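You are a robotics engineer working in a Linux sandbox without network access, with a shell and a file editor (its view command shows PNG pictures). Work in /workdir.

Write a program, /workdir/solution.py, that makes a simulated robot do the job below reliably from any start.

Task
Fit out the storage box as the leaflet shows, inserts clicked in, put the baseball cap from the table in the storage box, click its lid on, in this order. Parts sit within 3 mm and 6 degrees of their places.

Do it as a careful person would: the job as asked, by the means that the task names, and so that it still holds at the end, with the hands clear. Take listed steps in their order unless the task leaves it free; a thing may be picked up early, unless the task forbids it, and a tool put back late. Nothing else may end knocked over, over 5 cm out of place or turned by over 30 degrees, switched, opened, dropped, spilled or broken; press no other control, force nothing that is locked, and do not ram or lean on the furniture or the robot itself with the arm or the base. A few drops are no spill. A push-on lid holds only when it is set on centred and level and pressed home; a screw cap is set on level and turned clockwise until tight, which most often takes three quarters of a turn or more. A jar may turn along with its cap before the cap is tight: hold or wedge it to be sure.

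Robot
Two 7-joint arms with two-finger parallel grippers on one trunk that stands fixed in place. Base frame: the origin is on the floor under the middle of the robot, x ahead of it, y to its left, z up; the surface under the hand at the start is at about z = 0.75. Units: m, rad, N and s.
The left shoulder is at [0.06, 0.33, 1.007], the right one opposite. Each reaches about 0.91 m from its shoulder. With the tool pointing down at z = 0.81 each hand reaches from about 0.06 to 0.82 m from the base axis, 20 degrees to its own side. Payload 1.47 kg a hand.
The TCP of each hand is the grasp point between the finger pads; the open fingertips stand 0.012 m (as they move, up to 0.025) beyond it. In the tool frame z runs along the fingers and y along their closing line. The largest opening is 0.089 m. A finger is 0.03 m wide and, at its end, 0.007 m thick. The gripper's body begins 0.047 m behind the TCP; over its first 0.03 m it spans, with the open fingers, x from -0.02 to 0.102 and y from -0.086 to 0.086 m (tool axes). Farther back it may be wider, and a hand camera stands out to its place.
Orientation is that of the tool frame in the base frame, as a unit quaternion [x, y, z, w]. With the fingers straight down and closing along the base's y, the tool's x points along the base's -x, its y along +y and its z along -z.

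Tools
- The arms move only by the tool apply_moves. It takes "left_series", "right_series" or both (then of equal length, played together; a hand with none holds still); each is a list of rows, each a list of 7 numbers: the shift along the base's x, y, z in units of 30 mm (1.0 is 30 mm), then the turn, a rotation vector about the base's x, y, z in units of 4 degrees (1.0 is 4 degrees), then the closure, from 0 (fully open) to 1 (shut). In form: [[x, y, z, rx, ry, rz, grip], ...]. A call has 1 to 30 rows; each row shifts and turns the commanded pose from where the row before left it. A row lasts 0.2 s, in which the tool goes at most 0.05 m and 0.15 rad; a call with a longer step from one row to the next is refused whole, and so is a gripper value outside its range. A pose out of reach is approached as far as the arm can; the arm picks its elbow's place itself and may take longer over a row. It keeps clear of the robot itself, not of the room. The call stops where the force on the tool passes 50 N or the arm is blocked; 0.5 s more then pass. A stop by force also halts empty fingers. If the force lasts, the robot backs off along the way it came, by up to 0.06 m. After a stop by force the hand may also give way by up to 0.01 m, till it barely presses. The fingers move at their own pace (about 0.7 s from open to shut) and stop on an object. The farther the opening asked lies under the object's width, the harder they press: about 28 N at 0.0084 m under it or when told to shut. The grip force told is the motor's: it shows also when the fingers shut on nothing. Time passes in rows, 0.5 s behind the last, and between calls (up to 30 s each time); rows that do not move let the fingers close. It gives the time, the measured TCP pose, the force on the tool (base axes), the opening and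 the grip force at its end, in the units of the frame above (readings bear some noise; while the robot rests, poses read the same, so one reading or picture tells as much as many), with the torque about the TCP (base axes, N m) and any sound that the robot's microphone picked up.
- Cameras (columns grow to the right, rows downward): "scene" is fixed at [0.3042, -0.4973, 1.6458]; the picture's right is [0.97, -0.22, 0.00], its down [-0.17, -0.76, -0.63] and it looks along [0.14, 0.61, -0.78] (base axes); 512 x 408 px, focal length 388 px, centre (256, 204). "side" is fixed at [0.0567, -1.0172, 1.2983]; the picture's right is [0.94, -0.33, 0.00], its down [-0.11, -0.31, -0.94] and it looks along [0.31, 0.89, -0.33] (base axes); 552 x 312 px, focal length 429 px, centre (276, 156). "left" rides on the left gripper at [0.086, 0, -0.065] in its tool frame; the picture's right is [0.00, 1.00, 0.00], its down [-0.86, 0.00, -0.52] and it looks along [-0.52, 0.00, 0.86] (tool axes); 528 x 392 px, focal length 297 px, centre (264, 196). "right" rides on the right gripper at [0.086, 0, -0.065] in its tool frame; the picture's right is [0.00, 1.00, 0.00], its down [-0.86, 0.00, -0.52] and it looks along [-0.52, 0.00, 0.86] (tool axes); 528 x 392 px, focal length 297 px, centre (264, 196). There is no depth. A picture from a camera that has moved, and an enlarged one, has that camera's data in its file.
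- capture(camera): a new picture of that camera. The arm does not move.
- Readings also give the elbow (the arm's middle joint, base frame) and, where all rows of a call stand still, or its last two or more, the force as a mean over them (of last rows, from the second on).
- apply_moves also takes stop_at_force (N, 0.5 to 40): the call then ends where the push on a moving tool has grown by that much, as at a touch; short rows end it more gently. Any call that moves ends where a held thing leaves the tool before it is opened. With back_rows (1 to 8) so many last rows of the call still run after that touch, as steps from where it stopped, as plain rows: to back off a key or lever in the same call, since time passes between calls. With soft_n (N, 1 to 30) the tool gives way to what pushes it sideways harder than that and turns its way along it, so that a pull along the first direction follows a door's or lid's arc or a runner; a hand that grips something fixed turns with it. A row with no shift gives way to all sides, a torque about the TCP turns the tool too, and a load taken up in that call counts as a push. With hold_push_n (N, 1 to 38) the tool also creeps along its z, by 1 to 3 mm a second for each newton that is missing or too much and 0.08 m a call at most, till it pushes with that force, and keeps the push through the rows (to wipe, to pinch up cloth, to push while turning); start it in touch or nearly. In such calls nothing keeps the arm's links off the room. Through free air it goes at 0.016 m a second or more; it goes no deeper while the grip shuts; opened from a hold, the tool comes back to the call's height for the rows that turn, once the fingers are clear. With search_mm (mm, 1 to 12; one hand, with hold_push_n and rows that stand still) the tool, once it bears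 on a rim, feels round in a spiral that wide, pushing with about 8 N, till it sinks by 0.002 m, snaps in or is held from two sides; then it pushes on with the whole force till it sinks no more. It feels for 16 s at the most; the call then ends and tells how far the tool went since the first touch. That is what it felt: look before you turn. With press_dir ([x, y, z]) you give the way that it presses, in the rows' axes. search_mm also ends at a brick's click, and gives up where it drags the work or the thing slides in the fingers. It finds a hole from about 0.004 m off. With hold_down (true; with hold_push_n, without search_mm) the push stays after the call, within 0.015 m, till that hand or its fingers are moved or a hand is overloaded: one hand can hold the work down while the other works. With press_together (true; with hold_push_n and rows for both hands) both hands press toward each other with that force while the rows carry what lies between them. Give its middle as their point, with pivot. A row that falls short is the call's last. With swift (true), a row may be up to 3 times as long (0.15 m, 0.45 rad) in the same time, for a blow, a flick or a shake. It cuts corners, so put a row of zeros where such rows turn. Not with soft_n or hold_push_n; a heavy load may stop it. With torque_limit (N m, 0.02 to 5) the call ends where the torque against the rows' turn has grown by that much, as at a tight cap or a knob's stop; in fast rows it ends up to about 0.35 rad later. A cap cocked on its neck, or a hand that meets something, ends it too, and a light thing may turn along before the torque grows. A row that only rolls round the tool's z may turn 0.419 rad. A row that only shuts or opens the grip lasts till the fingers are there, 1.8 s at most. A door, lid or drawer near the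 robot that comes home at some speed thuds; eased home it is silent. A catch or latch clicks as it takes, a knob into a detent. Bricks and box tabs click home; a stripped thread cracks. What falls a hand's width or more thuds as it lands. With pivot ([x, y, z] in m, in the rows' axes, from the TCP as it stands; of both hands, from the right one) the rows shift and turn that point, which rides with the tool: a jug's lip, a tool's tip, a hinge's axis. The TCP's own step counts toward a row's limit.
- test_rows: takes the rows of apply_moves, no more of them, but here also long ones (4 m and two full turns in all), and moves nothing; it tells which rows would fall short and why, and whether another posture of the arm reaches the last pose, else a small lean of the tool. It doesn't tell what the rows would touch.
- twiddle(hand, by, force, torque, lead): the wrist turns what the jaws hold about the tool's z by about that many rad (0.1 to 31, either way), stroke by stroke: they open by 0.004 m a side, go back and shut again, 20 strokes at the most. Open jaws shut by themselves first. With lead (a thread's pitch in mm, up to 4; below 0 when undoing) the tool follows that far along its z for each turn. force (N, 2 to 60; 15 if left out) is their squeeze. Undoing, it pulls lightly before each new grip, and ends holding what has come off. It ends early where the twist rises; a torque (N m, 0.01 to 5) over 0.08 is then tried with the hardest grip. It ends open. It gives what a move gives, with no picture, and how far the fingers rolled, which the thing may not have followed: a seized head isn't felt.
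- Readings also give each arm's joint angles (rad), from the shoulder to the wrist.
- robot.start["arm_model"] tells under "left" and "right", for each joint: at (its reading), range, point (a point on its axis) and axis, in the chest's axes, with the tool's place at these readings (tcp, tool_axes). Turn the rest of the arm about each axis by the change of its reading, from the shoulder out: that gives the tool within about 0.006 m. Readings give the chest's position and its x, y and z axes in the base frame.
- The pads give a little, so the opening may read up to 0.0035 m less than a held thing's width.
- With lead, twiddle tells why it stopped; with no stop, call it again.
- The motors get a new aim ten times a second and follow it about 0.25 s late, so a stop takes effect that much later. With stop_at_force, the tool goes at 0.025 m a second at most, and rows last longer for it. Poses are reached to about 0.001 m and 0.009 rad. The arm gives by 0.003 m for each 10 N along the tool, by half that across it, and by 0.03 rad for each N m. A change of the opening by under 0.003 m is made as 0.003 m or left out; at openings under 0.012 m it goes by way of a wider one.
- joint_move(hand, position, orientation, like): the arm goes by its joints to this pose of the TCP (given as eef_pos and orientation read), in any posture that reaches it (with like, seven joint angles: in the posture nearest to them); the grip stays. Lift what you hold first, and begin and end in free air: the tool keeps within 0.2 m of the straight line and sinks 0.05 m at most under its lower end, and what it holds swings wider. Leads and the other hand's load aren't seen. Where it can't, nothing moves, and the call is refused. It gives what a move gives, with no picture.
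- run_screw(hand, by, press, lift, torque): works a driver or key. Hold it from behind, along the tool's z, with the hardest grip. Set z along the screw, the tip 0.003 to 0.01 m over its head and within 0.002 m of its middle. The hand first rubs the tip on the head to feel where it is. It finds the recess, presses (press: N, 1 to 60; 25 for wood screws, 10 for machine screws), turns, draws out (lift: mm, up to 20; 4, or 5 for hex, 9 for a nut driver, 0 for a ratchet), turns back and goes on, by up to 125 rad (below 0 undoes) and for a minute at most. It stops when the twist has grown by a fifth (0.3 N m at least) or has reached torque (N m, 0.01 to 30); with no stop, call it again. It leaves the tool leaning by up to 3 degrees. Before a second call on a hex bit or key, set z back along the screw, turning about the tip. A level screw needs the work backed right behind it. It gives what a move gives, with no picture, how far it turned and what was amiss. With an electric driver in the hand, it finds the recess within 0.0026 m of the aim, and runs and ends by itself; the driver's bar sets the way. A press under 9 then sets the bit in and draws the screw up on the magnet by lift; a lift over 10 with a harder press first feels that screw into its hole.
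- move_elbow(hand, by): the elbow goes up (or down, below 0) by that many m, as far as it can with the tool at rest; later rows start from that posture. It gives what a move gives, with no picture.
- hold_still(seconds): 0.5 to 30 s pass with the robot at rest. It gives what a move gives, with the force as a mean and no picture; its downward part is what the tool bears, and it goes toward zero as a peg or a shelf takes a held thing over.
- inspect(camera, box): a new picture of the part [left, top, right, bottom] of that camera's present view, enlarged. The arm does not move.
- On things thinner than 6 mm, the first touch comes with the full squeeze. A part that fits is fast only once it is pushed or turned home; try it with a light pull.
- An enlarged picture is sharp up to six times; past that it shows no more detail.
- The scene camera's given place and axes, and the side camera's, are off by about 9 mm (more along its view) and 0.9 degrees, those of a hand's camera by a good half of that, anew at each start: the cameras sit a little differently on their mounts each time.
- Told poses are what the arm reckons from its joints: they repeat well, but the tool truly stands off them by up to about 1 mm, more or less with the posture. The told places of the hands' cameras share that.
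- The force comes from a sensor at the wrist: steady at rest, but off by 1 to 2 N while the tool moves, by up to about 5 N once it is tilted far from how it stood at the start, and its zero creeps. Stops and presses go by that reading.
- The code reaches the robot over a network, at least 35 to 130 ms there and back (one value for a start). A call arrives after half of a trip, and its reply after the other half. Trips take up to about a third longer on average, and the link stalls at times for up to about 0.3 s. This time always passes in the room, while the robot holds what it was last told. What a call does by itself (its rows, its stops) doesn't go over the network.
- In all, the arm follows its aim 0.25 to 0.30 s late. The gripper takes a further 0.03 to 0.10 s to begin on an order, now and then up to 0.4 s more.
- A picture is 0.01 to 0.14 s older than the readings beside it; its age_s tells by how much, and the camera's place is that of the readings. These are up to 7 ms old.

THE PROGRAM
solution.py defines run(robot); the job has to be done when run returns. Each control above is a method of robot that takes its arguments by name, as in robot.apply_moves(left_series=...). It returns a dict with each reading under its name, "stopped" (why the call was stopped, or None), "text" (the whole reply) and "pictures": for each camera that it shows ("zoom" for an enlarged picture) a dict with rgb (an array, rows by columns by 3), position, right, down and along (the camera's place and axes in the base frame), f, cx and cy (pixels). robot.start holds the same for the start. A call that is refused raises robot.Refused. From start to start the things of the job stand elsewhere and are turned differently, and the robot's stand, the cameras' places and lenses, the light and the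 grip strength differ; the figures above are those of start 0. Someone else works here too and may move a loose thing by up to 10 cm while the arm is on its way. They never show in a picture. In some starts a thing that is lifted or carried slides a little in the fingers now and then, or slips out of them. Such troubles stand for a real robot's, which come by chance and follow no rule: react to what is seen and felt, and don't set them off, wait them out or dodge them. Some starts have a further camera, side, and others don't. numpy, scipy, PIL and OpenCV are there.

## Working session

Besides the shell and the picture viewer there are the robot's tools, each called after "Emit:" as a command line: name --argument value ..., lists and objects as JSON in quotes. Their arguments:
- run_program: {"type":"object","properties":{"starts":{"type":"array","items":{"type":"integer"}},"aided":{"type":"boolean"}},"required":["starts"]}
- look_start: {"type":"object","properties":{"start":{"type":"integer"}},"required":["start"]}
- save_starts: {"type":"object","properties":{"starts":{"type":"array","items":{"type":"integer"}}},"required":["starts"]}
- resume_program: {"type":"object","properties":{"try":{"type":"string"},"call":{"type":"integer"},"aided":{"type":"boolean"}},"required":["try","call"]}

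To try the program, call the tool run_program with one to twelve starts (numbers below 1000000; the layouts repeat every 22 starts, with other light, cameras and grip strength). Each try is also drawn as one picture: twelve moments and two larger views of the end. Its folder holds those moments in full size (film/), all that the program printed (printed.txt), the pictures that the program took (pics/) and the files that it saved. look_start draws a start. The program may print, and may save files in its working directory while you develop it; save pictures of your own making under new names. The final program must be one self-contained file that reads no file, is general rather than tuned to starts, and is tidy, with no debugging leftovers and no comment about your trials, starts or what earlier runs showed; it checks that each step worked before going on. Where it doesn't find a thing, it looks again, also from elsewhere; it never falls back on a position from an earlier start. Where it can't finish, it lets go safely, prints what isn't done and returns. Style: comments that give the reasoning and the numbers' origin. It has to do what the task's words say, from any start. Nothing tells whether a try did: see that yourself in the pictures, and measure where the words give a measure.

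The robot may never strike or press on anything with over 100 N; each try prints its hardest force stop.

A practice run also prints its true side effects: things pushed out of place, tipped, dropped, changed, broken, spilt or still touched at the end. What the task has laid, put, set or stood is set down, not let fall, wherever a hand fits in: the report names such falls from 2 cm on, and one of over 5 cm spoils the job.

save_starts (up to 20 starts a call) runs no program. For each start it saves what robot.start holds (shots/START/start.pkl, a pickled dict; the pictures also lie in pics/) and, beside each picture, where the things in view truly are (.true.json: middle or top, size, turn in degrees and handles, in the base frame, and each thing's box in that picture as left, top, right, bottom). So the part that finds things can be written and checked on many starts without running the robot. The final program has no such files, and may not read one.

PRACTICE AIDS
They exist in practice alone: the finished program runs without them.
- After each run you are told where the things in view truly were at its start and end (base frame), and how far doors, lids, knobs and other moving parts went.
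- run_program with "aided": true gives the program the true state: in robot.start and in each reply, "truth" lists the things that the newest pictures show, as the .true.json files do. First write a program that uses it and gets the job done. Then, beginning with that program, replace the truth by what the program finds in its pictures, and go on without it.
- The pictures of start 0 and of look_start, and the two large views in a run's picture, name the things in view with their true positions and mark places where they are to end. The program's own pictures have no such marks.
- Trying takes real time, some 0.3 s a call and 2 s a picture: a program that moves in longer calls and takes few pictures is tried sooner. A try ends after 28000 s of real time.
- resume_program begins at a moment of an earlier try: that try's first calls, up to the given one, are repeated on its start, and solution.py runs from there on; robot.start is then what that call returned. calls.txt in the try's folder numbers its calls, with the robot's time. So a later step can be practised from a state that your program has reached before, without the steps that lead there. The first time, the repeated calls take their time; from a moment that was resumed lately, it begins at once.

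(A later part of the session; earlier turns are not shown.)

```bash
cd /workdir && cat src/a_base.py src/c_arm.py
```

```text
from functools import lru_cache, partial
from itertools import islice, product, takewhile

import cv2
import numpy as np
from scipy.ndimage import gaussian_filter1d, map_coordinates
from scipy.optimize import least_squares
from scipy.spatial.transform import Rotation

MM = 0.001
UP = np.array([0.0, 0.0, 1.0])
TABLE = 0.75                  # height of the table top, from the task


class Trouble(Exception):
    """A step did not work out; the message says what was seen or felt."""


# ---------------------------------------------------------------- geometry

def unit(v):
    v = np.asarray(v, float)
    return v / np.linalg.norm(v, axis=-1, keepdims=True)


def heading(degrees):
    """Level unit vector, counted from the base's x towards its y."""
    return np.array([np.cos(np.radians(degrees)), np.sin(np.radians(degrees)), 0.0])


def bearing(v):
    return np.degrees(np.arctan2(v[1], v[0]))


def apart(a, b):
    """Distance between two points as seen from above."""
    return np.hypot(a[0] - b[0], a[1] - b[1])


def wrap(degrees, period=360):
    return (degrees + period / 2) % period - period / 2


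def turn(axis, degrees):
    return Rotation.from_rotvec(np.radians(degrees) * unit(axis)).as_matrix()


def angle_between(a, b):
    return np.degrees(np.arccos(np.clip(unit(a) @ unit(b), -1, 1)))


def axes_from(z, x):
    """Rotation whose z is given and whose x lies as near to the given x as it can."""
    z = unit(z)
    x = unit(x - z * (z @ x))
    return np.c_[x, np.cross(z, x), z]


class Pose:
    """A rigid frame; calling it takes points from that frame into the outer one."""

    def __init__(self, R=None, t=(0, 0, 0)):
        self.R = np.eye(3) if R is None else np.asarray(R, float)
        self.t = np.array(t, float)

    @staticmethod
    def level(x, y, z, yaw=0.0):
        return Pose(turn(UP, yaw), (x, y, z))

    def __call__(self, points):
        return np.asarray(points, float) @ self.R.T + self.t

    def __mul__(self, other):
        return Pose(self.R @ other.R, self(other.t))

    def inverse(self):
        return Pose(self.R.T, -self.t @ self.R)

    def shifted(self, by):
        return Pose(self.R, self.t + by)

    def nudged(self, step):
        """Shifted by step[:3] and turned by the rotation vector step[3:], both in its own axes."""
        return self * Pose(Rotation.from_rotvec(step[3:]).as_matrix(), step[:3])

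    @property
    def yaw(self):
        return bearing(self.R[:, 0])

    @property
    def tilt(self):
        return angle_between(self.R[:, 2], UP)


def circle(radius, z, centre=(0, 0), count=32):
    """Points of a level circle and their outward normals."""
    normals = np.array([heading(a) for a in np.arange(count) * 360 / count])
    return normals * radius + [*centre, z], normals


def rounded_rectangle(half_x, half_y, radius, z, step=0.006):
    """Points of a level rounded rectangle and their outward normals, in order round it."""
    points, normals = [], []
    corners = np.array([[1, 1, 0], [-1, 1, 0], [-1, -1, 0], [1, -1, 0]]) * [half_x - radius, half_y - radius, 0]
    for k, corner in enumerate(corners):
        count = max(2, int(radius * np.pi / 2 / step))
        for a in 90 * (k + (np.arange(count) + 0.5) / count):
            points.append(corner + radius * heading(a))
            normals.append(heading(a))
        side = corners[(k + 1) % 4] - corner
        count = int(np.linalg.norm(side) / step)
        for share in (np.arange(count) + 0.5) / count:
            points.append(corner + share * side + radius * heading(90 * (k + 1)))
            normals.append(heading(90 * (k + 1)))
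    return np.array(points) + z * UP, np.array(normals)


# ---------------------------------------------------------------- the gripper's shape

OPEN_GAP = 0.0888


def tip_depth(gap):
    """How far the fingertips stand beyond the TCP. Each finger swings on a 55 mm link,
    which gives the 12 mm (open) to 25 mm of the robot's description."""
    return np.sqrt(0.055 ** 2 - (gap / 2 - 0.0089) ** 2) - 0.030


def finger_blocks(gap):
    """Boxes (low corner, high corner) in the tool frame round the pads and what backs them."""
    y, tip = gap / 2, tip_depth(gap)
    one = np.array([[[-0.015, y, tip - 0.040], [0.016, y + 0.007, tip - 0.004]],
                    [[-0.012, y, tip - 0.004], [0.012, y + 0.007, tip]],
                    [[-0.008, y, tip - 0.062], [0.008, y + 0.0145, tip - 0.015]],
                    [[-0.014, y, tip - 0.068], [0.014, y + 0.022, tip - 0.042]]])
    return np.r_[one, np.sort(one * [1, -1, 1], axis=1)]


def block_corners(blocks):
    pick = np.array([[i, j, k] for i in (0, 1) for j in (0, 1) for k in (0, 1)])
    return blocks[:, pick, [0, 1, 2]]


# ---------------------------------------------------------------- pictures

# The hand camera in the tool frame, from the robot's description.
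MOUNT = Pose(axes_from([-0.5173, 0, 0.8558], np.array([0.0, 1, 0])), (0.0864, 0, -0.065))


class Eye:
    """What is known of one hand camera: how it really sits and how it renders the table's colour."""

    def __init__(self):
        self.mount = MOUNT
        self.white = np.zeros(2)


class View:
    """One picture, with the camera's place and the channels that edges are looked for in."""

    def __init__(self, picture, eye, tcp=(0, 0, 0), gap=OPEN_GAP):
        # The camera is placed from the TCP's reading, so that what it sees is in the terms the arm moves in.
        u, _, v = np.linalg.svd(np.c_[picture["right"], picture["down"], picture["along"]])
        self.tool = Pose(u @ v @ MOUNT.R.T, tcp)
        self.camera = self.tool * eye.mount
        self.focal = picture["f"]
        self.centre = np.array([picture["cx"], picture["cy"]]) - 0.5
        self.rgb = picture["rgb"].astype(np.float32)
        self.grey = self.rgb.mean(axis=2)
        # Log ratios to green hardly change with shade; the table's own are taken as white.
        # The 4 counts keep the grain of dark pixels from passing for colour.
        log = np.log(cv2.GaussianBlur(self.rgb, (0, 0), 0.6) + 4)
        self.red = log[..., 0] - log[..., 1] - np.float32(eye.white[0])
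        self.blue = log[..., 2] - log[..., 1] - np.float32(eye.white[1])
        # For placing an edge a channel has to be linear. This one is nil on the wood, lit or shaded.
        self.warmth = self.rgb[..., 0] - np.float32(np.exp(eye.white[0] + 0.1)) * self.rgb[..., 1]
        hidden = np.zeros(self.grey.shape, np.uint8)
        for corners in block_corners(finger_blocks(gap)):
            outline = cv2.convexHull(np.round(self.project(self.tool(corners))).astype(np.int32))
            cv2.fillConvexPoly(hidden, outline, 1)
        self.free = 1 - cv2.dilate(hidden, np.ones((5, 5), np.uint8)).astype(np.float32)

    def project(self, points):
        local = (points - self.camera.t) @ self.camera.R
        return self.focal * local[..., :2] / np.maximum(local[..., 2:], 0.005) + self.centre

    def ray(self, pixels):
        plane = (np.asarray(pixels, float) - self.centre) / self.focal
        return np.concatenate([plane, np.ones_like(plane[..., :1])], -1) @ self.camera.R.T

    def at_height(self, pixels, z):
        ray = self.ray(pixels)
        return self.camera.t + ray * (z - self.camera.t[2]) / ray[..., 2:]

    def pixel_size(self, point):
        return (point - self.camera.t) @ self.camera.R[:, 2] / self.focal

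    @staticmethod
    def sample(channel, pixels):
        return map_coordinates(channel, [pixels[..., 1], pixels[..., 0]], order=1)

    def shows(self, points):
        """Which points lie in the picture and not behind a finger."""
        return self.sample(self.free, self.project(points)) > 0.99

    def colour_mask(self, red, blue):
        """Pixels whose two colour ratios lie in the given ranges."""
        inside = (red[0] < self.red) & (self.red < red[1]) & (blue[0] < self.blue) & (self.blue < blue[1])
        return inside * self.free


class Map:
    """A view redrawn as seen from straight above, true to scale at one height. Rows run along y.
    All maps of a view cover the same ground."""

    def __init__(self, view, z, cell, reach=0.6):
        height, width = view.grey.shape
        rays = view.ray([[0, 0], [width, 0], [0, height], [width, height]])
        rays[:, 2] = np.minimum(rays[:, 2], -0.05)
        foot = view.camera.t[:2]
        spread = np.clip(rays[:, :2] * (TABLE - view.camera.t[2]) / rays[:, 2:], -reach, reach)
        self.origin, self.cell, self.z = foot + spread.min(axis=0), cell, z
        columns, rows = (np.ptp(spread, axis=0) / cell).astype(int)
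        pixels = view.project(self.point(*np.meshgrid(np.arange(columns), np.arange(rows))))
        self.pixels = np.clip(pixels, -9, 9999).astype(np.float32)
        self.free = self.of(view.free) > 0.99

    def point(self, column, row):
        return np.stack([self.origin[0] + column * self.cell, self.origin[1] + row * self.cell,
                         np.full(np.shape(row), self.z)], -1)

    def of(self, channel):
        return cv2.remap(channel.astype(np.float32), self.pixels, None, cv2.INTER_LINEAR)

    def disc_mean(self, image, outer, inner=0.0):
        """Mean of a map over a disc, or over the band between two radii, round each cell."""
        span = np.arange(-int(outer / self.cell), int(outer / self.cell) + 1) * self.cell
        radius = np.hypot(*np.meshgrid(span, span))
        kernel = ((radius <= outer) & (radius >= inner)).astype(np.float32)
        return cv2.filter2D(image.astype(np.float32), -1, kernel / kernel.sum(), borderType=cv2.BORDER_CONSTANT)

    def drawn(self, points, yaw, filled=False):
        """A kernel for filter2D that holds an outline (or all inside it), turned by yaw and summing to 1."""
        half = int(np.linalg.norm(points[:, :2], axis=1).max() / self.cell) + 2
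        kernel = np.zeros((2 * half + 1, 2 * half + 1), np.uint8)
        corners = np.round(16 * ((points @ turn(UP, yaw).T)[:, :2] / self.cell + half)).astype(np.int32)
        if filled:
            cv2.fillPoly(kernel, [corners], 255, shift=4)
        else:
            cv2.polylines(kernel, [corners], True, 255, lineType=cv2.LINE_AA, shift=4)
        return kernel.astype(np.float32) / kernel.sum()

    def best_places(self, layers, yaws, most, filled=False):
        """Level poses at which outlines cover most of their maps, best first; layers are (map, outline) pairs."""
        best, best_yaw = np.full(self.free.shape, -1.0), np.zeros(self.free.shape)
        for yaw in yaws:
            score = sum(cv2.filter2D(image, -1, self.drawn(points, yaw, filled), borderType=cv2.BORDER_CONSTANT)
                        for image, points in layers)
            best_yaw[score > best] = yaw
            best = np.maximum(best, score)
        return [Pose.level(*p, self.value(best_yaw, p)) for p in self.peaks(best, 1e-4, 0.015, most)]

    def value(self, image, point):
        """A map's value at a point; the nearest one, for a point off the map."""
        column, row = np.round((point[:2] - self.origin) / self.cell).astype(int)
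        return image[np.clip(row, 0, image.shape[0] - 1), np.clip(column, 0, image.shape[1] - 1)]

    def peaks(self, score, least, spacing, most=12):
        """Places of the highest scores over the least one, no nearer to each other than given."""
        score, found = np.array(score, np.float32), []
        while len(found) < most:
            _, best, _, cell = cv2.minMaxLoc(score)
            if best < least:
                break
            found.append(self.point(*cell))
            cv2.circle(score, cell, int(spacing / self.cell), least - 1, -1)
        return found


# ---------------------------------------------------------------- fitting outlines

def find_edges(channel, pixels, normals, reach, kind):
    """Look along each normal for the strongest feature, to a fraction of a pixel.
    kind: 'fall' or 'rise' for a step going outward, 'bright' or 'dark' for a thin line.
    Gives the offsets and the features' strengths (0 where there is none in reach)."""
    steps = np.arange(-reach - 3, reach + 3.01, 0.25)
    line = pixels[:, None] + steps[:, None] * normals[:, None]
    along = normals[:, None, ::-1] * [-1, 1]
    profile = sum(View.sample(channel, line + k * along) for k in (-2, -1, 0, 1, 2)) / 5
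    if kind in ("fall", "rise"):
        response = gaussian_filter1d(profile, 3.0, axis=1, order=1) * (4 if kind == "rise" else -4)
    else:
        response = gaussian_filter1d(profile, 3.6, axis=1, order=2, truncate=6) * (16 if kind == "dark" else -16)
    best = response[:, 12:-12].argmax(axis=1) + 12
    before, top, after = (response[np.arange(len(best)), best + k] for k in (-1, 0, 1))
    fraction = np.clip(0.5 * (before - after) / np.minimum(before - 2 * top + after, -1e-9), -1, 1)
    return steps[best] + 0.25 * fraction, top * (top >= before) * (top >= after)


class Contour:
    """Model points with outward normals, and the feature that a picture has there."""

    def __init__(self, points, normals, channel, kind, least, tangents=None):
        self.points, self.normals, self.channel, self.kind, self.least = points, normals, channel, kind, least
        self.tangents = np.cross(UP, normals) if tangents is None else tangents

    def match(self, view, pose, reach):
        """Model points, pixels found for them, normals in the picture, and how many were in view."""
        pixels = view.project(pose(self.points))
        along = view.project(pose(self.points + 1e-4 * self.tangents)) - pixels
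        outward = view.project(pose(self.points + 1e-4 * self.normals)) - pixels
        normals = unit(along[:, ::-1] * [1, -1] + 1e-12)
        normals *= np.where((normals * outward).sum(axis=1) < 0, -1, 1)[:, None]
        offsets, strengths = find_edges(self.channel, pixels, normals, reach, self.kind)
        found = pixels + offsets[:, None] * normals
        seen = np.all([view.sample(view.free, pixels + k * normals) > 0.99 for k in (-3, 3)], axis=0)
        good = seen & (strengths > self.least)
        good &= np.all([view.sample(view.free, found + k * normals) > 0.99 for k in (-2, 2)], axis=0)
        return self.points[good], found[good], normals[good], seen.sum()


def silhouette(view, pose, vertices, channel, least, count=48):
    """The outline of a convex solid in this view, as a contour where the channel falls outward."""
    pixels = view.project(pose(vertices))
    order = cv2.convexHull(pixels.astype(np.float32), returnPoints=False)[:, 0]
    loop = vertices[np.r_[order, order[0]]]
    run = np.r_[0, np.cumsum(np.linalg.norm(np.diff(pixels[np.r_[order, order[0]]], axis=0), axis=1))]
    marks = (np.arange(count) + 0.5) * run[-1] / count
    points = np.stack([np.interp(marks, run, loop[:, k]) for k in range(3)], axis=1)
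    tangents = unit(np.diff(loop, axis=0)[np.searchsorted(run, marks) - 1])
    return Contour(points, unit(points - vertices.mean(axis=0)), channel, "fall", least, tangents)


def fit_pose(views, guess, contours, leeway, reaches):
    """Move a guessed pose till the model's contours lie on the pictures' edges.
< truncated lines 336-362 >
...ss + spread)
    agreeing = int((np.abs(misses(spread)) < 1).sum())
    return posed(spread), agreeing / max(1, sum(match[-1] for match in matches)), agreeing


# Straight stretches of an open finger's outline as the hand camera sees it: both ends (mm, tool frame)
# and the number of points taken on each. They were measured against a camera of known place.
FINGER_OUTLINE = [((15.62, 51.39, 6), (15.62, 51.40, -4), 12), ((14.66, 47, 10.99), (14.66, 49.5, 10.99), 5),
                  ((10, 44.53, 11.21), (-11, 44.53, 11.21), 18), ((-14.48, 44.26, 7), (-14.48, 44.29, -22), 24),
                  ((7.54, 58.38, -4), (7.54, 58.40, -24), 18)]


def calibrate(eye, pictures):
    """Find how the camera really sits from the open fingers, which stand at a known place in every
    picture: black against the mean of the changing backgrounds. Tells whether that worked."""
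    points = np.concatenate([np.linspace(a, b, n) for a, b, n in FINGER_OUTLINE]) * MM
    tangents = np.concatenate([np.tile(unit(np.subtract(b, a)), (n, 1)) for a, b, n in FINGER_OUTLINE])
    normals = unit(points - [0.008, 0.047, -0.005])
    points, tangents, normals = (np.r_[v, v * [1, -1, 1]] for v in (points, tangents, normals))
    view = View(dict(pictures[0], rgb=np.mean([p["rgb"] for p in pictures], axis=0)), Eye())
    view.free[:] = 1
    view.camera = Pose()
    # First a grid over the mount's shift, scored by the step in brightness across the outline.
    soft = np.log(cv2.GaussianBlur(view.grey, (0, 0), 1.5) + 10)
    grid = np.stack(np.meshgrid(np.arange(-14, 15), np.arange(-14, 15), np.arange(-20, 21, 2)), -1).reshape(-1, 3) * MM
    tool = MOUNT.inverse()
    along = view.project(tool(points + 1e-4 * tangents)) - view.project(tool(points))
    across = unit(along[:, ::-1] * [1, -1])
    across *= np.sign((across * (view.project(tool(points + 1e-4 * normals)) - view.project(tool(points)))).sum(1))[:, None]
    pixels = view.project(tool(points[::3]) + grid[:, None])
    inner, outer = (view.sample(soft, pixels + k * across[::3]) for k in (-3, 3))
    best = grid[(np.clip(outer - inner, -1, 1) * (inner > 0)).sum(axis=1).argmax()]
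    outline = Contour(points, normals, view.grey, "rise", 4, tangents)
    tool, share, _ = fit_pose([view], tool.shifted(best), lambda *_: [outline], [0.005] * 3 + [1] * 3, (5, 3, 2, 2))
    eye.mount = tool.inverse()
    return share > 0.6


def balance(eye, picture):
    """Take the table's colour as white. It is the commonest nearly grey colour in a view from above."""
    eye.white = np.zeros(2)
    view = View(picture, eye)
    colours = np.stack([cv2.blur(c, (5, 5))[(view.free > 0) & (view.grey > 45)] for c in (view.red, view.blue)], 1)
    white = np.array([0.03, 0.07])         # the lilac table under neutral light
    for radius in (0.15, 0.08, 0.05):
        near = colours[np.linalg.norm(colours - white, axis=1) < radius]
        white = np.median(near, axis=0) if len(near) else white
    eye.white = white


# ---------------------------------------------------------------- the arms

TRAVEL = TABLE + 0.21         # TCP height at which a held part clears the box's rim even if the move sags by 5 cm
SQUEEZE = 0.010               # asking this much under a thing's width gives the full grip


def hand(facing, lean=0.0):
    """Tool axes with the fingers down and the camera's side towards `facing`; `lean` swings the fingers
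    that way, which lifts the camera. At a lean of 31 degrees the camera looks straight down."""
    return turn(UP, facing) @ turn([0, -1, 0], lean) @ np.diag([1.0, -1, -1])


def facing_of(R):
    return bearing(R[:, 1]) + 90


def step_between(a, b):
    return np.r_[b.t - a.t, Rotation.from_matrix(b.R @ a.R.T).as_rotvec()]


def looking_at(point, distance, facing, slant=0.0):
    """Tool pose whose camera sees the point from that far, slanting outward from straight down."""
    R = hand(facing, 31.15 + slant)
    return Pose(R, point - R @ MOUNT((0, 0, distance)))


class Chain:
    """An arm's joints, for telling beforehand what it can reach."""

    def __init__(self, start, side):
        model, chest = start["arm_model"][side], np.array(start["chest position"])
        self.at, self.limits = np.array(model["at"]), np.array(model["range"])
        self.points, self.axes = np.array(model["point"]) + chest, unit(model["axis"])
        self.tool = Pose(np.array(model["tool_axes"]).T, np.array(model["tcp"]) + chest)
        self.shoulder = self.points[0]

    def forward(self, angles):
        """The tool's pose, and a point on each joint's axis and its direction."""
        frame, points, axes = Pose(), [], []
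        for point, axis, R in zip(self.points, self.axes, Rotation.from_rotvec(self.axes * (angles - self.at)[:, None]).as_matrix()):
            points.append(frame(point))
            axes.append(frame.R @ axis)
            frame = frame * Pose(R, point - R @ point)
        return frame * self.tool, np.array(points), np.array(axes)

    def solve(self, target, seed=None):
        """Joint angles for a pose, 0.1 rad inside the limits, or None. Unless seeded otherwise the arm
        points at the target with its elbow up."""
        if seed is None:
            wrist = target((0, 0, -0.2))
            azimuth = bearing(wrist - self.shoulder)
            roll = np.radians(wrap(facing_of(target.R) - azimuth))
            seed = [np.radians(azimuth) * np.sign(self.axes[0, 2]), 0.2, 0, 1.3, 0, 1.1, roll * np.sign(self.axes[6] @ -self.tool.R[:, 2])]
        angles = np.array(seed, float)
        for _ in range(40):
            pose, points, axes = self.forward(angles)
            # An error of 1 rad is weighed as 0.3 m.
            error = np.r_[target.t - pose.t, 0.3 * Rotation.from_matrix(target.R @ pose.R.T).as_rotvec()]
            if np.linalg.norm(error) < 0.001:
                return angles
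            J = np.r_[np.cross(axes, pose.t - points).T, 0.3 * axes.T]
            step = J.T @ np.linalg.solve(J @ J.T + 3e-4 * np.eye(6), error)
            angles = np.clip(angles + step * min(1, 0.4 / np.abs(step).max()), *(self.limits + [0.1, -0.1]).T)
        return None


class Arm:
    """One arm with its gripper and camera."""

    def __init__(self, robot, side, readings):
        self.robot, self.side, self.readings = robot, side, readings
        self.chain, self.eye = Chain(robot.start, side), Eye()
        self.closure = 1 - min(1.0, self.gap / 0.0885)
        self.snapped = False
        self.free_force = self.force

    # ----- readings

    def read(self, name):
        return np.array(self.readings[f"{self.side}_{name}"])

    @property
    def pose(self):
        return Pose(Rotation.from_quat(self.read("orientation")).as_matrix(), self.read("eef_pos"))

    @property
    def gap(self):
        return float(self.read("finger_gap"))

    @property
    def force(self):
        return self.read("ft_force")

    @property
    def stopped(self):
        return self.readings["stopped"]

    @property
    def gripping(self):
        # The motor's force shows also on nothing, but only with the fingers shut.
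        return self.gap > 0.002 and self.read("grasp_force") > 4

    def note(self, reply):
        self.readings.update(reply)
        heard = " ".join(line for line in reply["text"].splitlines() if line.startswith("heard"))
        self.snapped |= "snap" in heard or "click" in heard
        if "left the tool" in (self.stopped or ""):
            raise Trouble(f"what the {self.side} hand held has slipped out")

    def picture(self):
        return self.robot.capture(camera=self.side)["pictures"][self.side]

    def look(self):
        return View(self.picture(), self.eye, self.pose.t, self.gap)

    # ----- reach

    def azimuth(self, point):
        return bearing(point - self.chain.shoulder)

    def roll(self, target):
        """How far the hand is rolled from facing straight away from the shoulder."""
        return wrap(facing_of(target.R) - self.azimuth(target((0, 0, -0.2))))

    def reaches(self, target, fold=3.0):
        """Whether the pose can be reached with 15 mm to spare, 20 degrees inside the wrist's range of roll,
        and with the elbow folded by less than `fold` (its stop is at 3.16 rad)."""
        if abs(self.roll(target)) > 155 or np.linalg.norm(target((0, 0, -0.25)) - self.chain.shoulder) > 0.73:
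            return False
        angles = self.chain.solve(target.shifted(0.015 * heading(self.azimuth(target.t))))
        return angles is not None and angles[3] < fold

    # ----- moves

    def rows(self, steps):
        """Steps (shift in m, rotation vector in rad) as the robot takes them, 30 to a call."""
        rows = [[*(np.array(step[:3]) / 0.03), *(np.degrees(step[3:]) / 4), self.closure] for step in steps]
        return [{f"{self.side}_series": rows[first:first + 30]} for first in range(0, len(rows), 30)]

    def play(self, steps, settle=0, **options):
        """Make steps, one a row, and then rest for `settle` rows."""
        for call in self.rows(list(steps) + [np.zeros(6)] * settle):
            self.note(self.robot.apply_moves(**call, **options))
            if self.stopped:
                return

    def shift(self, by, pace=0.01, settle=0, **options):
        """Shift in a straight line, `pace` metres a row."""
        count = max(1, int(np.ceil(np.linalg.norm(by) / pace)))
        self.play([np.r_[np.divide(by, count), 0, 0, 0]] * count, settle, **options)

    def error_to(self, target):
        return step_between(self.pose, target)

    def line_to(self, target, pace):
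        """Poses along a straight line, both ends included. The hand turns about the vertical the way round
        that keeps its roll in range."""
        here = self.pose
        swing = 0.0
        if max(abs(here.R[2, 1]), abs(target.R[2, 1])) < 0.7:
            before, after = (self.roll(p) + self.azimuth(p((0, 0, -0.2))) for p in (here, target))
            swing = after - before
        rest = Rotation.from_matrix(turn(UP, -swing) @ target.R @ here.R.T).as_rotvec()
        count = int(max(1, np.ceil(np.linalg.norm(target.t - here.t) / pace),
                        np.ceil((np.radians(abs(swing)) + np.linalg.norm(rest)) / min(0.13, 5 * pace))))
        return [Pose(turn(UP, swing * s) @ Rotation.from_rotvec(rest * s).as_matrix() @ here.R, here.t + s * (target.t - here.t))
                for s in np.linspace(0, 1, count + 1)]

    def follow(self, poses, **options):
        self.play(map(step_between, poses, poses[1:]), settle=1, **options)

    def can_follow(self, poses):
        """Whether the arm, from the posture it is in, keeps to these poses."""
        poses = poses[:-1:-(-len(poses) // 30)] + poses[-1:]
        reply = self.robot.test_rows(**self.rows(map(step_between, poses, poses[1:]))[0])
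        print("TEST", reply["text"][:300])
        return "short" not in reply["text"]

    def move(self, target, pace=0.03, within=0.003, guard=None):
        """Go straight to a pose through free air, and correct what the readings show to be left over.
        With a guard (N), meeting something ends the move."""
        options = {"stop_at_force": guard} if guard else {}
        for _ in range(3):
            self.follow(self.line_to(target, pace), **options)
            left = np.linalg.norm(self.error_to(target) * [1, 1, 1, 0.1, 0.1, 0.1])
            if left < within or self.stopped and (guard or left > 0.02):
                break
        if left > max(2 * within, 0.004):
            raise Trouble(f"the {self.side} hand stopped {left / MM:.0f} mm short ({self.stopped or 'out of reach'})")

    def rise(self, height=TRAVEL):
        if self.pose.t[2] < height - 0.005:
            self.shift((height - self.pose.t[2]) * UP, pace=0.02)

    def repose(self, target, seed=None):
        """Go to a pose by the joints, into the posture that Chain.solve finds."""
        angles = self.chain.solve(target, seed)
        if angles is None:
            raise Trouble(f"the {self.side} arm has no posture for a pose it needs")
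        self.note(self.robot.joint_move(hand=self.side, position=list(target.t), like=list(angles),
                                        orientation=list(Rotation.from_matrix(target.R).as_quat())))

    def travel(self, target, within=0.003):
        """Go to a pose, by way of a safe height unless it is close by. Along straight lines the elbow and
        the wrist creep towards their stops, so the long way is made by the joints, into a fresh posture."""
        if apart(target.t, self.pose.t) > 0.04 or np.linalg.norm(self.error_to(target)[3:]) > 0.3:
            self.rise()
            above = Pose(target.R, (*target.t[:2], max(target.t[2], TRAVEL)))
            try:
                self.repose(above)
            except self.robot.Refused:
                self.move(above, within=0.01)
        # Down among the things it goes slowly enough for the robot's own force stop to act in time.
        self.move(target, 0.012 if target.t[2] < min(TRAVEL, self.pose.t[2]) - 0.02 else 0.03, within)

    def open_to(self, gap):
        self.closure = float(np.clip(1 - gap / OPEN_GAP, 0, 1))
        self.play([], settle=1)

    # ----- contact

    def touch(self, depth):
        """Go down slowly till something bears the hand; tells whether that happened within the depth."""
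        bottom, self.free_force = self.pose.t[2] - depth, self.force
        for _ in range(5):
            self.shift(min(-0.0005, bottom - self.pose.t[2]) * UP, pace=0.0015, stop_at_force=3)
            if not self.stopped:
                return False
            # A moving tool's force reading is off by up to 2 N, so the stop is confirmed by a push at rest.
            height = self.pose.t[2]
            self.shift(-0.002 * UP, settle=2)
            if self.force[2] - self.free_force[2] > 1.2:
                self.shift((0.002 - height + self.pose.t[2]) * UP)
                return True
        return False

    def press(self, most, sink=0.004):
        """From a touch, push straight down till something snaps, the force is `most` or the tool has
        sunk that far; then take the load off. The arm gives 0.3 to 0.7 mm a newton and bends outward as
        it does, so each step also takes back what it finds of sideways drift and force."""
        start, sent, give = self.pose, np.zeros(6), 0.0004
        for _ in range(30):
            push = self.force - self.free_force
            if self.snapped or push[2] > most - 1 or start.t[2] - self.pose.t[2] > sink:
                break
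            if push[2] > 8:
                give = np.clip((self.pose.t[2] - start.t[2] - sent[2]) / push[2], 0.0002, 0.001)
            step = self.error_to(start)
            step[:2] += 0.0003 * push[:2]
            step[2] = -min(0.003, (most - push[2]) * give)
            self.play([step])
            if self.stopped:
                return
            sent += step
        self.play([-(sent + self.error_to(start)) / 2] * 2)
```

```bash
cd /workdir && cat src/b_find.py
```

```text
# ---------------------------------------------------------------- the things (sizes as measured in pictures)

BOARD = 0.008                 # thickness of the wooden board that the parts are laid out on
BOARD_OUTLINE = rounded_rectangle(0.240, 0.100, 0.001, BOARD)

# The crown support, from the middle of its underside; its y points to the end with the ribs.
PLATE = 0.002
SUPPORT_SIZE = (0.0879, 0.154, 0.0365)              # half width, half length, corner radius
SOCKETS = [(0, -0.036), (0, 0.050)]
SOCKET_TOP = 0.0114
RING_PEGS = [(0, 0.008), (0, 0.092)]
REST_SEAT = (0, -0.098)                             # midway between its two pegs
RIB_X, RIB_SPAN, RIB_TOP = 0.045, (-0.008, 0.110), 0.042
SUPPORT_OUTLINE = rounded_rectangle(*SUPPORT_SIZE, PLATE)
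SOCKET_MOUTHS = [np.concatenate(v) for v in zip(*(circle(0.01046, SOCKET_TOP, c, 24) for c in SOCKETS))]

# The box and the lid are clear. What shows of them are thin lines, where the plastic bends.
BOX_FLOOR, BOX_RIM = 0.003, 0.100
BOX_LINES = [(rounded_rectangle(0.0766, 0.1427, 0.0217, 0.0012), "bright"),
             (rounded_rectangle(0.1072, 0.1744, 0.0456, 0.0965), "bright")]
LID_SIZE, LID_TOP = (0.1165, 0.1835, 0.055), 0.015
LID_LINES = [(rounded_rectangle(0.0804, 0.1481, 0.0206, 0.0121), "bright"),
             (rounded_rectangle(0.1150, 0.1802, 0.0536, 0.0054), "dark")]

# Colours, as ranges of the log ratios red/green and blue/green less the table's.
BLUE = ((-0.9, -0.14), (0.07, 0.7))
CEDAR = ((0.36, 0.8), (-0.58, -0.15))
ORANGE = ((0.42, 1.1), (-1.6, -0.62))
WOOD = ((0.0, 0.25), (-0.55, -0.2))
LILAC = ((-0.08, 0.08), (-0.06, 0.1))
PALE = ((-0.12, 0.06), (-0.2, -0.03))
GREEN = ((-0.17, -0.01), (-0.28, -0.06))
PURPLE = ((0.08, 0.45), (0.08, 0.55))


def find_board(views):
    """The board's pose, or None. Its place matters because parts lie both on it and right beside it."""
    def contours(view, _):
        return [Contour(*BOARD_OUTLINE, (view.rgb[..., 1] - view.rgb[..., 2]) / (view.grey + 10), "fall", 0.02)]

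    guesses = []
    for view in views:
        chart = Map(view, TABLE + BOARD, 0.005)
        score = chart.of(view.colour_mask(*WOOD)) - chart.of(view.colour_mask(*LILAC))
        guesses += chart.best_places([(score, BOARD_OUTLINE[0])], range(0, 180, 3), 1, filled=True)
    fits = [fit_pose(views, Pose.level(*guess.t[:2], TABLE, guess.yaw), contours, [0.02, 0.02, 0, 0, 0, 4], (14, 6, 3, 2))
            for guess in guesses]
    pose, _, count = max(fits, key=lambda fit: fit[2], default=(None, 0, 0))
    return pose if count > 50 else None


class Cap:
    """The cap as it lies: its outline, a place on its crown to pinch, and the direction from brim to back."""

    def __init__(self, outline, pinch, yaw):
        self.outline, self.pinch, self.yaw = outline, pinch, yaw
        self.t = (outline.min(axis=0) + outline.max(axis=0)) / 2


def find_cap(view, allowed, z=TABLE + 0.02):
    """The cap, or None. allowed(points) tells where it may lie: the leaflet and the floor are as pale as it is."""
    chart = Map(view, z, 0.002)
    points = chart.point(*np.indices(chart.free.shape)[::-1])
    green, purple = (chart.of(view.colour_mask(*colour)) * allowed(points) for colour in (GREEN, PURPLE))
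    cloth = chart.disc_mean(green + purple, 0.008) > 0.55
    # The flower on the crown's front, 28 mm across, is near the cap's centre of weight.
    flowers = chart.peaks(chart.disc_mean(purple, 0.012) * (chart.disc_mean(green, 0.035, 0.02) > 0.5), 0.25, 0.03, 1)
    if flowers:
        cloth &= np.linalg.norm(points - flowers[0], axis=2) < 0.165
    count, labels, stats, _ = cv2.connectedComponentsWithStats(cloth.astype(np.uint8))
    areas = stats[:, cv2.CC_STAT_AREA] * chart.cell ** 2
    label = chart.value(labels, flowers[0]) if flowers else np.argmax(areas * (np.arange(count) > 0))
    # Spread out it covers 0.033 m^2; the brim rest, which is near in colour, a tenth of that.
    if label == 0 or not 0.011 < areas[label] < 0.05:
        return None
    cloth = points[labels == label]
    middle = cloth.mean(axis=0)
    longest = np.linalg.eigh(np.cov(cloth[:, :2].T))[1][:, 1]
    # The brim's end is blunt and the back tapers, so the cloth is skewed towards the back.
    yaw = bearing(longest * np.sign((((cloth - middle)[:, :2] @ longest) ** 3).sum()))
    outline = cloth[cv2.convexHull(cloth[:, :2].astype(np.float32), returnPoints=False)[:, 0]]
    return Cap(outline, flowers[0] if flowers else middle, yaw)


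def support_contours(view, pose, sockets=True):
    points, normals = SUPPORT_OUTLINE
    # Where the plate's edge faces the camera, its lower rim is the outline.
    facing = ((pose.inverse()(view.camera.t) - points) * normals).sum(axis=1) > 0
    blueness = (view.rgb[..., 2] - view.rgb[..., 0]) / (view.rgb.sum(axis=2) + 30)
    contours = [Contour(points - np.outer(facing, PLATE * UP), normals, blueness, "fall", 0.012)]
    if sockets:
        contours.append(Contour(*SOCKET_MOUTHS, view.grey, "rise", 1.5))
    return contours


def find_support(view):
    """The support's pose, or None. Part of it may be hidden, by the cap or a finger."""
    chart = Map(view, TABLE + BOARD, 0.004)
    blue = chart.of(view.colour_mask(*BLUE))
    if blue.sum() * chart.cell ** 2 < 0.015:                  # under a third of the plate
        return None
    bare = chart.free * (1 - blue)
    guesses = chart.best_places([(np.float32(blue - 0.3 * bare), SUPPORT_OUTLINE[0])], range(0, 180, 3), 1, filled=True)
    if not guesses:
        return None
    pose, share, count = fit_pose([view], guesses[0], lambda v, p: support_contours(v, p, False),
                                  [0.02, 0.02, 0.004, 1, 1, 5], (12, 6, 3, 2))
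    # The outline is the same both ways round; the sockets' and ribs' edges tell the ends apart.
    log = np.log(cv2.GaussianBlur(view.grey, (0, 0), 0.8) + 10)
    steep = cv2.blur(np.hypot(cv2.Sobel(log, -1, 1, 0), cv2.Sobel(log, -1, 0, 1)), (3, 3))
    steep *= cv2.erode(view.colour_mask((-0.9, -0.05), (0, 0.7)), np.ones((5, 5), np.uint8))
    ribs = [[x, y, z] for x in (-RIB_X, RIB_X) for y in np.linspace(*RIB_SPAN, 12)[1:-1] for z in (PLATE, 0.035)]
    marks = np.r_[SOCKET_MOUTHS[0], ribs]
    pose = max(pose, pose * Pose.level(0, 0, 0, 180), key=lambda p: view.sample(steep, view.project(p(marks))).sum())
    return pose if share > 0.4 and count > 40 else None


def line_contours(lines):
    def contours(view, _):
        return [Contour(*line, np.log(view.grey + 10), kind, 0.008) for line, kind in lines]
    return contours


def find_clear(view, lines, z, yaws=range(0, 180, 2)):
    """The pose of the box or the lid, lying level with its underside at z, by its lines; or None."""
    log = np.log(view.grey + 10)
    fine, coarse = cv2.GaussianBlur(log, (0, 0), 0.9), cv2.GaussianBlur(log, (0, 0), 2.5)
    # The lines have some 3 % of contrast. Brighter ones count no more, and the edges of solid things not at all.
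    step = np.hypot(cv2.Sobel(coarse, -1, 1, 0), cv2.Sobel(coarse, -1, 0, 1)) / 8 > 0.02
    ridges = np.clip(fine - coarse, -0.012, 0.012) * view.free * (1 - cv2.dilate(step.astype(np.uint8), np.ones((5, 5))))
    layers = []
    for (points, _), kind in lines:
        chart = Map(view, z + points[0, 2], 0.002)
        layers.append((chart.of(ridges if kind == "bright" else -ridges), points))
    fits = [fit_pose([view], Pose.level(*guess.t[:2], z, guess.yaw), line_contours(lines),
                     [0.004, 0.004, 0.002, 0, 0, 1.5], (3, 2, 2)) for guess in chart.best_places(layers, yaws, 8)]
    # Grain alone makes a third of the points agree, the other clear thing or one of two lines up to a half.
    fits = [fit for fit in fits if fit[1] > 0.62 and fit[2] > 140]
    if not fits:
        return None
    pose = max(fits, key=lambda fit: fit[1])[0]
    # Both are the same either way round: their y is taken as the end that points away from the robot.
    return Pose.level(*pose.t[:2], z, wrap(pose.yaw + 90, 180) - 90)


def lathe(profile, count=36):
    """The corners of a round solid from its (radius, height) pairs."""
    return np.concatenate([circle(r, z, count=count)[0] for r, z in profile])


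OVER = Pose(turn([1, 0, 0], 180))


class Part:
    """An insert: its kind, its pose and how well that fitted. Each kind's frame has z along its holes or
    its axis, and its origin `middle` above the underside. Capsules and rings look the same both ways up;
    `sure` tells that z is known to point to the end that has to be on top."""

    def __init__(self, kind, pose, share=0.0, sure=False):
        self.kind, self.pose, self.share, self.sure = kind, pose, share, sure

    @classmethod
    def fitted(cls, kind, view, guesses, leeway, reaches, contours=None):
        fits = [fit_pose([view], guess, contours or kind.contours, leeway, reaches) for guess in guesses]
        pose, share, _ = max(fits, key=lambda fit: fit[1])
        return cls(kind, pose, share)

    @property
    def t(self):
        return self.pose.t

    @property
    def corners(self):
        return self.pose(self.kind.corners)

    @property
    def lying(self):
        return self.kind is Capsule and 45 < self.pose.tilt < 135

    @property
    def upside_down(self):
        return self.sure and self.pose.tilt > 135

    def follow(self, earlier):
        """Take over which end is which from an earlier sight of the same part."""
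        agreement = self.pose.R[:, 2] @ earlier.pose.R[:, 2]
        self.sure = earlier.sure and abs(agreement) > 0.5
        if agreement < -0.5:
            self.pose = self.pose * OVER

    def shows_in(self, view):
        """Whether the view has the part's colour over most of where the part should be."""
        pixels = view.project(self.pose(0.7 * self.kind.corners))
        return view.sample(view.colour_mask(*self.kind.colour), pixels).sum() > 0.5 * view.sample(view.free, pixels).sum()


# Each kind tells its width between the jaws, its outlines, and how it can slide when held: the pads fix all
# but the two shifts and the turn in their own plane.

class Support:
    name, width, middle, colour = "crown support", 0.004, 0.0, BLUE
    corners = SUPPORT_OUTLINE[0] * [1, 1, 0]
    slide = (0.001, 0.005, 0.004, 5, 0.7, 0.7)
    contours = held_contours = staticmethod(support_contours)


class Ring:
    name, width, middle, colour = "cedar ring", 0.037, 0.008, CEDAR
    corners = lathe([(0.0189, -0.008), (0.0189, 0.008)])
    slide = (0.003, 0.001, 0.003, 0.5, 4, 0)
    hole, rim = circle(0.0055, 0.008, count=20), circle(0.0189, 0.008, count=40)

    @classmethod
    def contours(cls, view, pose):
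        return [silhouette(view, pose, cls.corners, view.warmth, 1.5), Contour(*cls.hole, view.grey, "rise", 2)]

    @classmethod
    def held_contours(cls, view, pose):
        # The top lies in the gripper's shadow, darker than its side and than anything behind it.
        return cls.contours(view, pose) + [Contour(*cls.rim, np.log(view.grey + 10), "rise", 0.02)]

    @staticmethod
    def guesses(view, z):
        chart = Map(view, z + 0.012, 0.0015)
        cedar = chart.of(view.colour_mask(*CEDAR))
        # The band between hole and edge is cedar all round, which no capsule's fringe or brush handle is.
        score = chart.disc_mean(cedar, 0.016, 0.007) - 0.7 * chart.disc_mean(cedar, 0.030, 0.023)
        return [[Pose.level(*p[:2], z + 0.008)] for p in chart.peaks(score, 0.55, 0.028)]


class Capsule:
    name, width, middle, colour = "drying capsule", 0.020, 0.015, ORANGE
    corners = lathe([(0.0084, -0.015), (0.00995, -0.013), (0.00995, 0.013), (0.0084, 0.015)], 24)
    # The fingers hide its sides, so depth and tilt can't be told apart. What counts is where its foot is.
    slide = (0.004, 0.0005, 0, 0, 0, 0)

    @classmethod
    def contours(cls, view, pose):
        return [silhouette(view, pose, cls.corners, view.warmth, 2.5)]

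    @classmethod
    def held_contours(cls, view, pose):
        whole = silhouette(view, pose, cls.corners, view.warmth, 1.5, 96)
        foot = whole.points[:, 2] < -0.012
        return [Contour(whole.points[foot], whole.normals[foot], view.warmth, "fall", 1.5, whole.tangents[foot])]

    @staticmethod
    def guesses(view, z):
        chart = Map(view, z + 0.012, 0.001)
        orange = chart.of(view.colour_mask(*ORANGE))
        score = chart.disc_mean(orange, 0.013) - 1.5 * chart.disc_mean(orange, 0.032, 0.024)
        found = []
        for peak in chart.peaks(score, 0.3, 0.022):
            points = chart.point(*np.nonzero(orange > 0.5)[::-1])[:, :2]
            points = points[np.linalg.norm(points - peak[:2], axis=1) < 0.021]
            middle = points.mean(axis=0)
            longest = np.linalg.eigh(np.cov(points.T))[1][:, 1]
            lying = [Pose(axes_from(heading(bearing(longest) + a), UP), (*middle, z + 0.010)) for a in (0, -40, 40)]
            found.append(lying + [Pose.level(*middle, z + 0.015)])
        return found


class Rest:
    name, width, middle, colour = "brim rest", 0.032, 0.010, PALE
    slide = (0.003, 0.001, 0.003, 0.5, 4, 0.5)
    corners = np.array([[s * x, y, z] for s in (-1, 1) for y in (-0.016, 0.016)
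                        for x, z in ((0.055, -0.010), (0.055, -0.003), (0.046, 0.003), (0.038, 0.007), (0.029, 0.010))])
    holes = [np.concatenate(v) for v in zip(*(circle(0.0045, 0.010, (x, 0), 16) for x in (-0.022, 0.022)))]

    @classmethod
    def contours(cls, view, pose):
        return [Contour(*cls.holes, view.grey, "rise", 3)]

    held_contours = contours

    @staticmethod
    def guesses(view, z):
        chart = Map(view, z + 0.020, 0.001)
        log = chart.of(np.log(view.grey + 10))
        pale = chart.of(view.colour_mask(*PALE))
        # Two dark holes 44 mm apart, each with the pale grey top all round it.
        depth = chart.disc_mean(log, 0.011, 0.007) - chart.disc_mean(log, 0.003)
        holes = chart.peaks(depth * (chart.disc_mean(pale, 0.011, 0.007) > 0.7), 0.25, 0.012, 30)
        pairs = [(a, b) for k, a in enumerate(holes) for b in holes[:k] if abs(np.linalg.norm(a - b) - 0.044) < 0.005]
        even = np.sqrt(np.maximum(chart.disc_mean(log ** 2, 0.011) - chart.disc_mean(log, 0.011) ** 2, 0))
        return [[Pose.level(*(a + b)[:2] / 2, z + 0.010, bearing(a - b))] for a, b in pairs
                if chart.value(even, (a + b) / 2) < 0.08]


def find_parts(kind, view, z=TABLE + BOARD / 2):
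    """All parts of a kind that the view shows lying on a surface at about that height."""
    parts = [Part.fitted(kind, view, guesses, [0.004, 0.004, 0.004, 6, 6, 6], (4, 2, 2)) for guesses in kind.guesses(view, z)]
    # Two holes are little to go by, so nearly all of their rims has to agree.
    return [part for part in parts if part.share > (0.75 if kind is Rest else 0.5)]


def find_table_edge(view, lid):
    """The y of the table's left edge, which runs along x; None where the view doesn't show it.
    It is the first long step beyond the lid's right side to something darker and less blue: the floor."""
    chart = Map(view, TABLE, 0.002)
    points = chart.point(*np.indices(chart.free.shape)[::-1])[2:-2]
    use = chart.free[:-4] & chart.free[4:] & (np.abs(points[..., 0] - lid.t[0] - 0.05) < 0.18)
    darker, greyer = (np.array([np.median(fall[ok]) if ok.sum() > 40 else 0 for fall, ok in zip(m[:-4] - m[4:], use)])
                      for m in (chart.of(np.log(view.grey + 10)), chart.of(view.blue)))
    ys = points[:, 0, 1]
    steps = np.nonzero((darker > 0.07) & (greyer > 0.02) & (ys > lid.t[1] - LID_SIZE[0]))[0]
    return ys[steps[steps < steps[0] + 4]].mean() if len(steps) else None
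```

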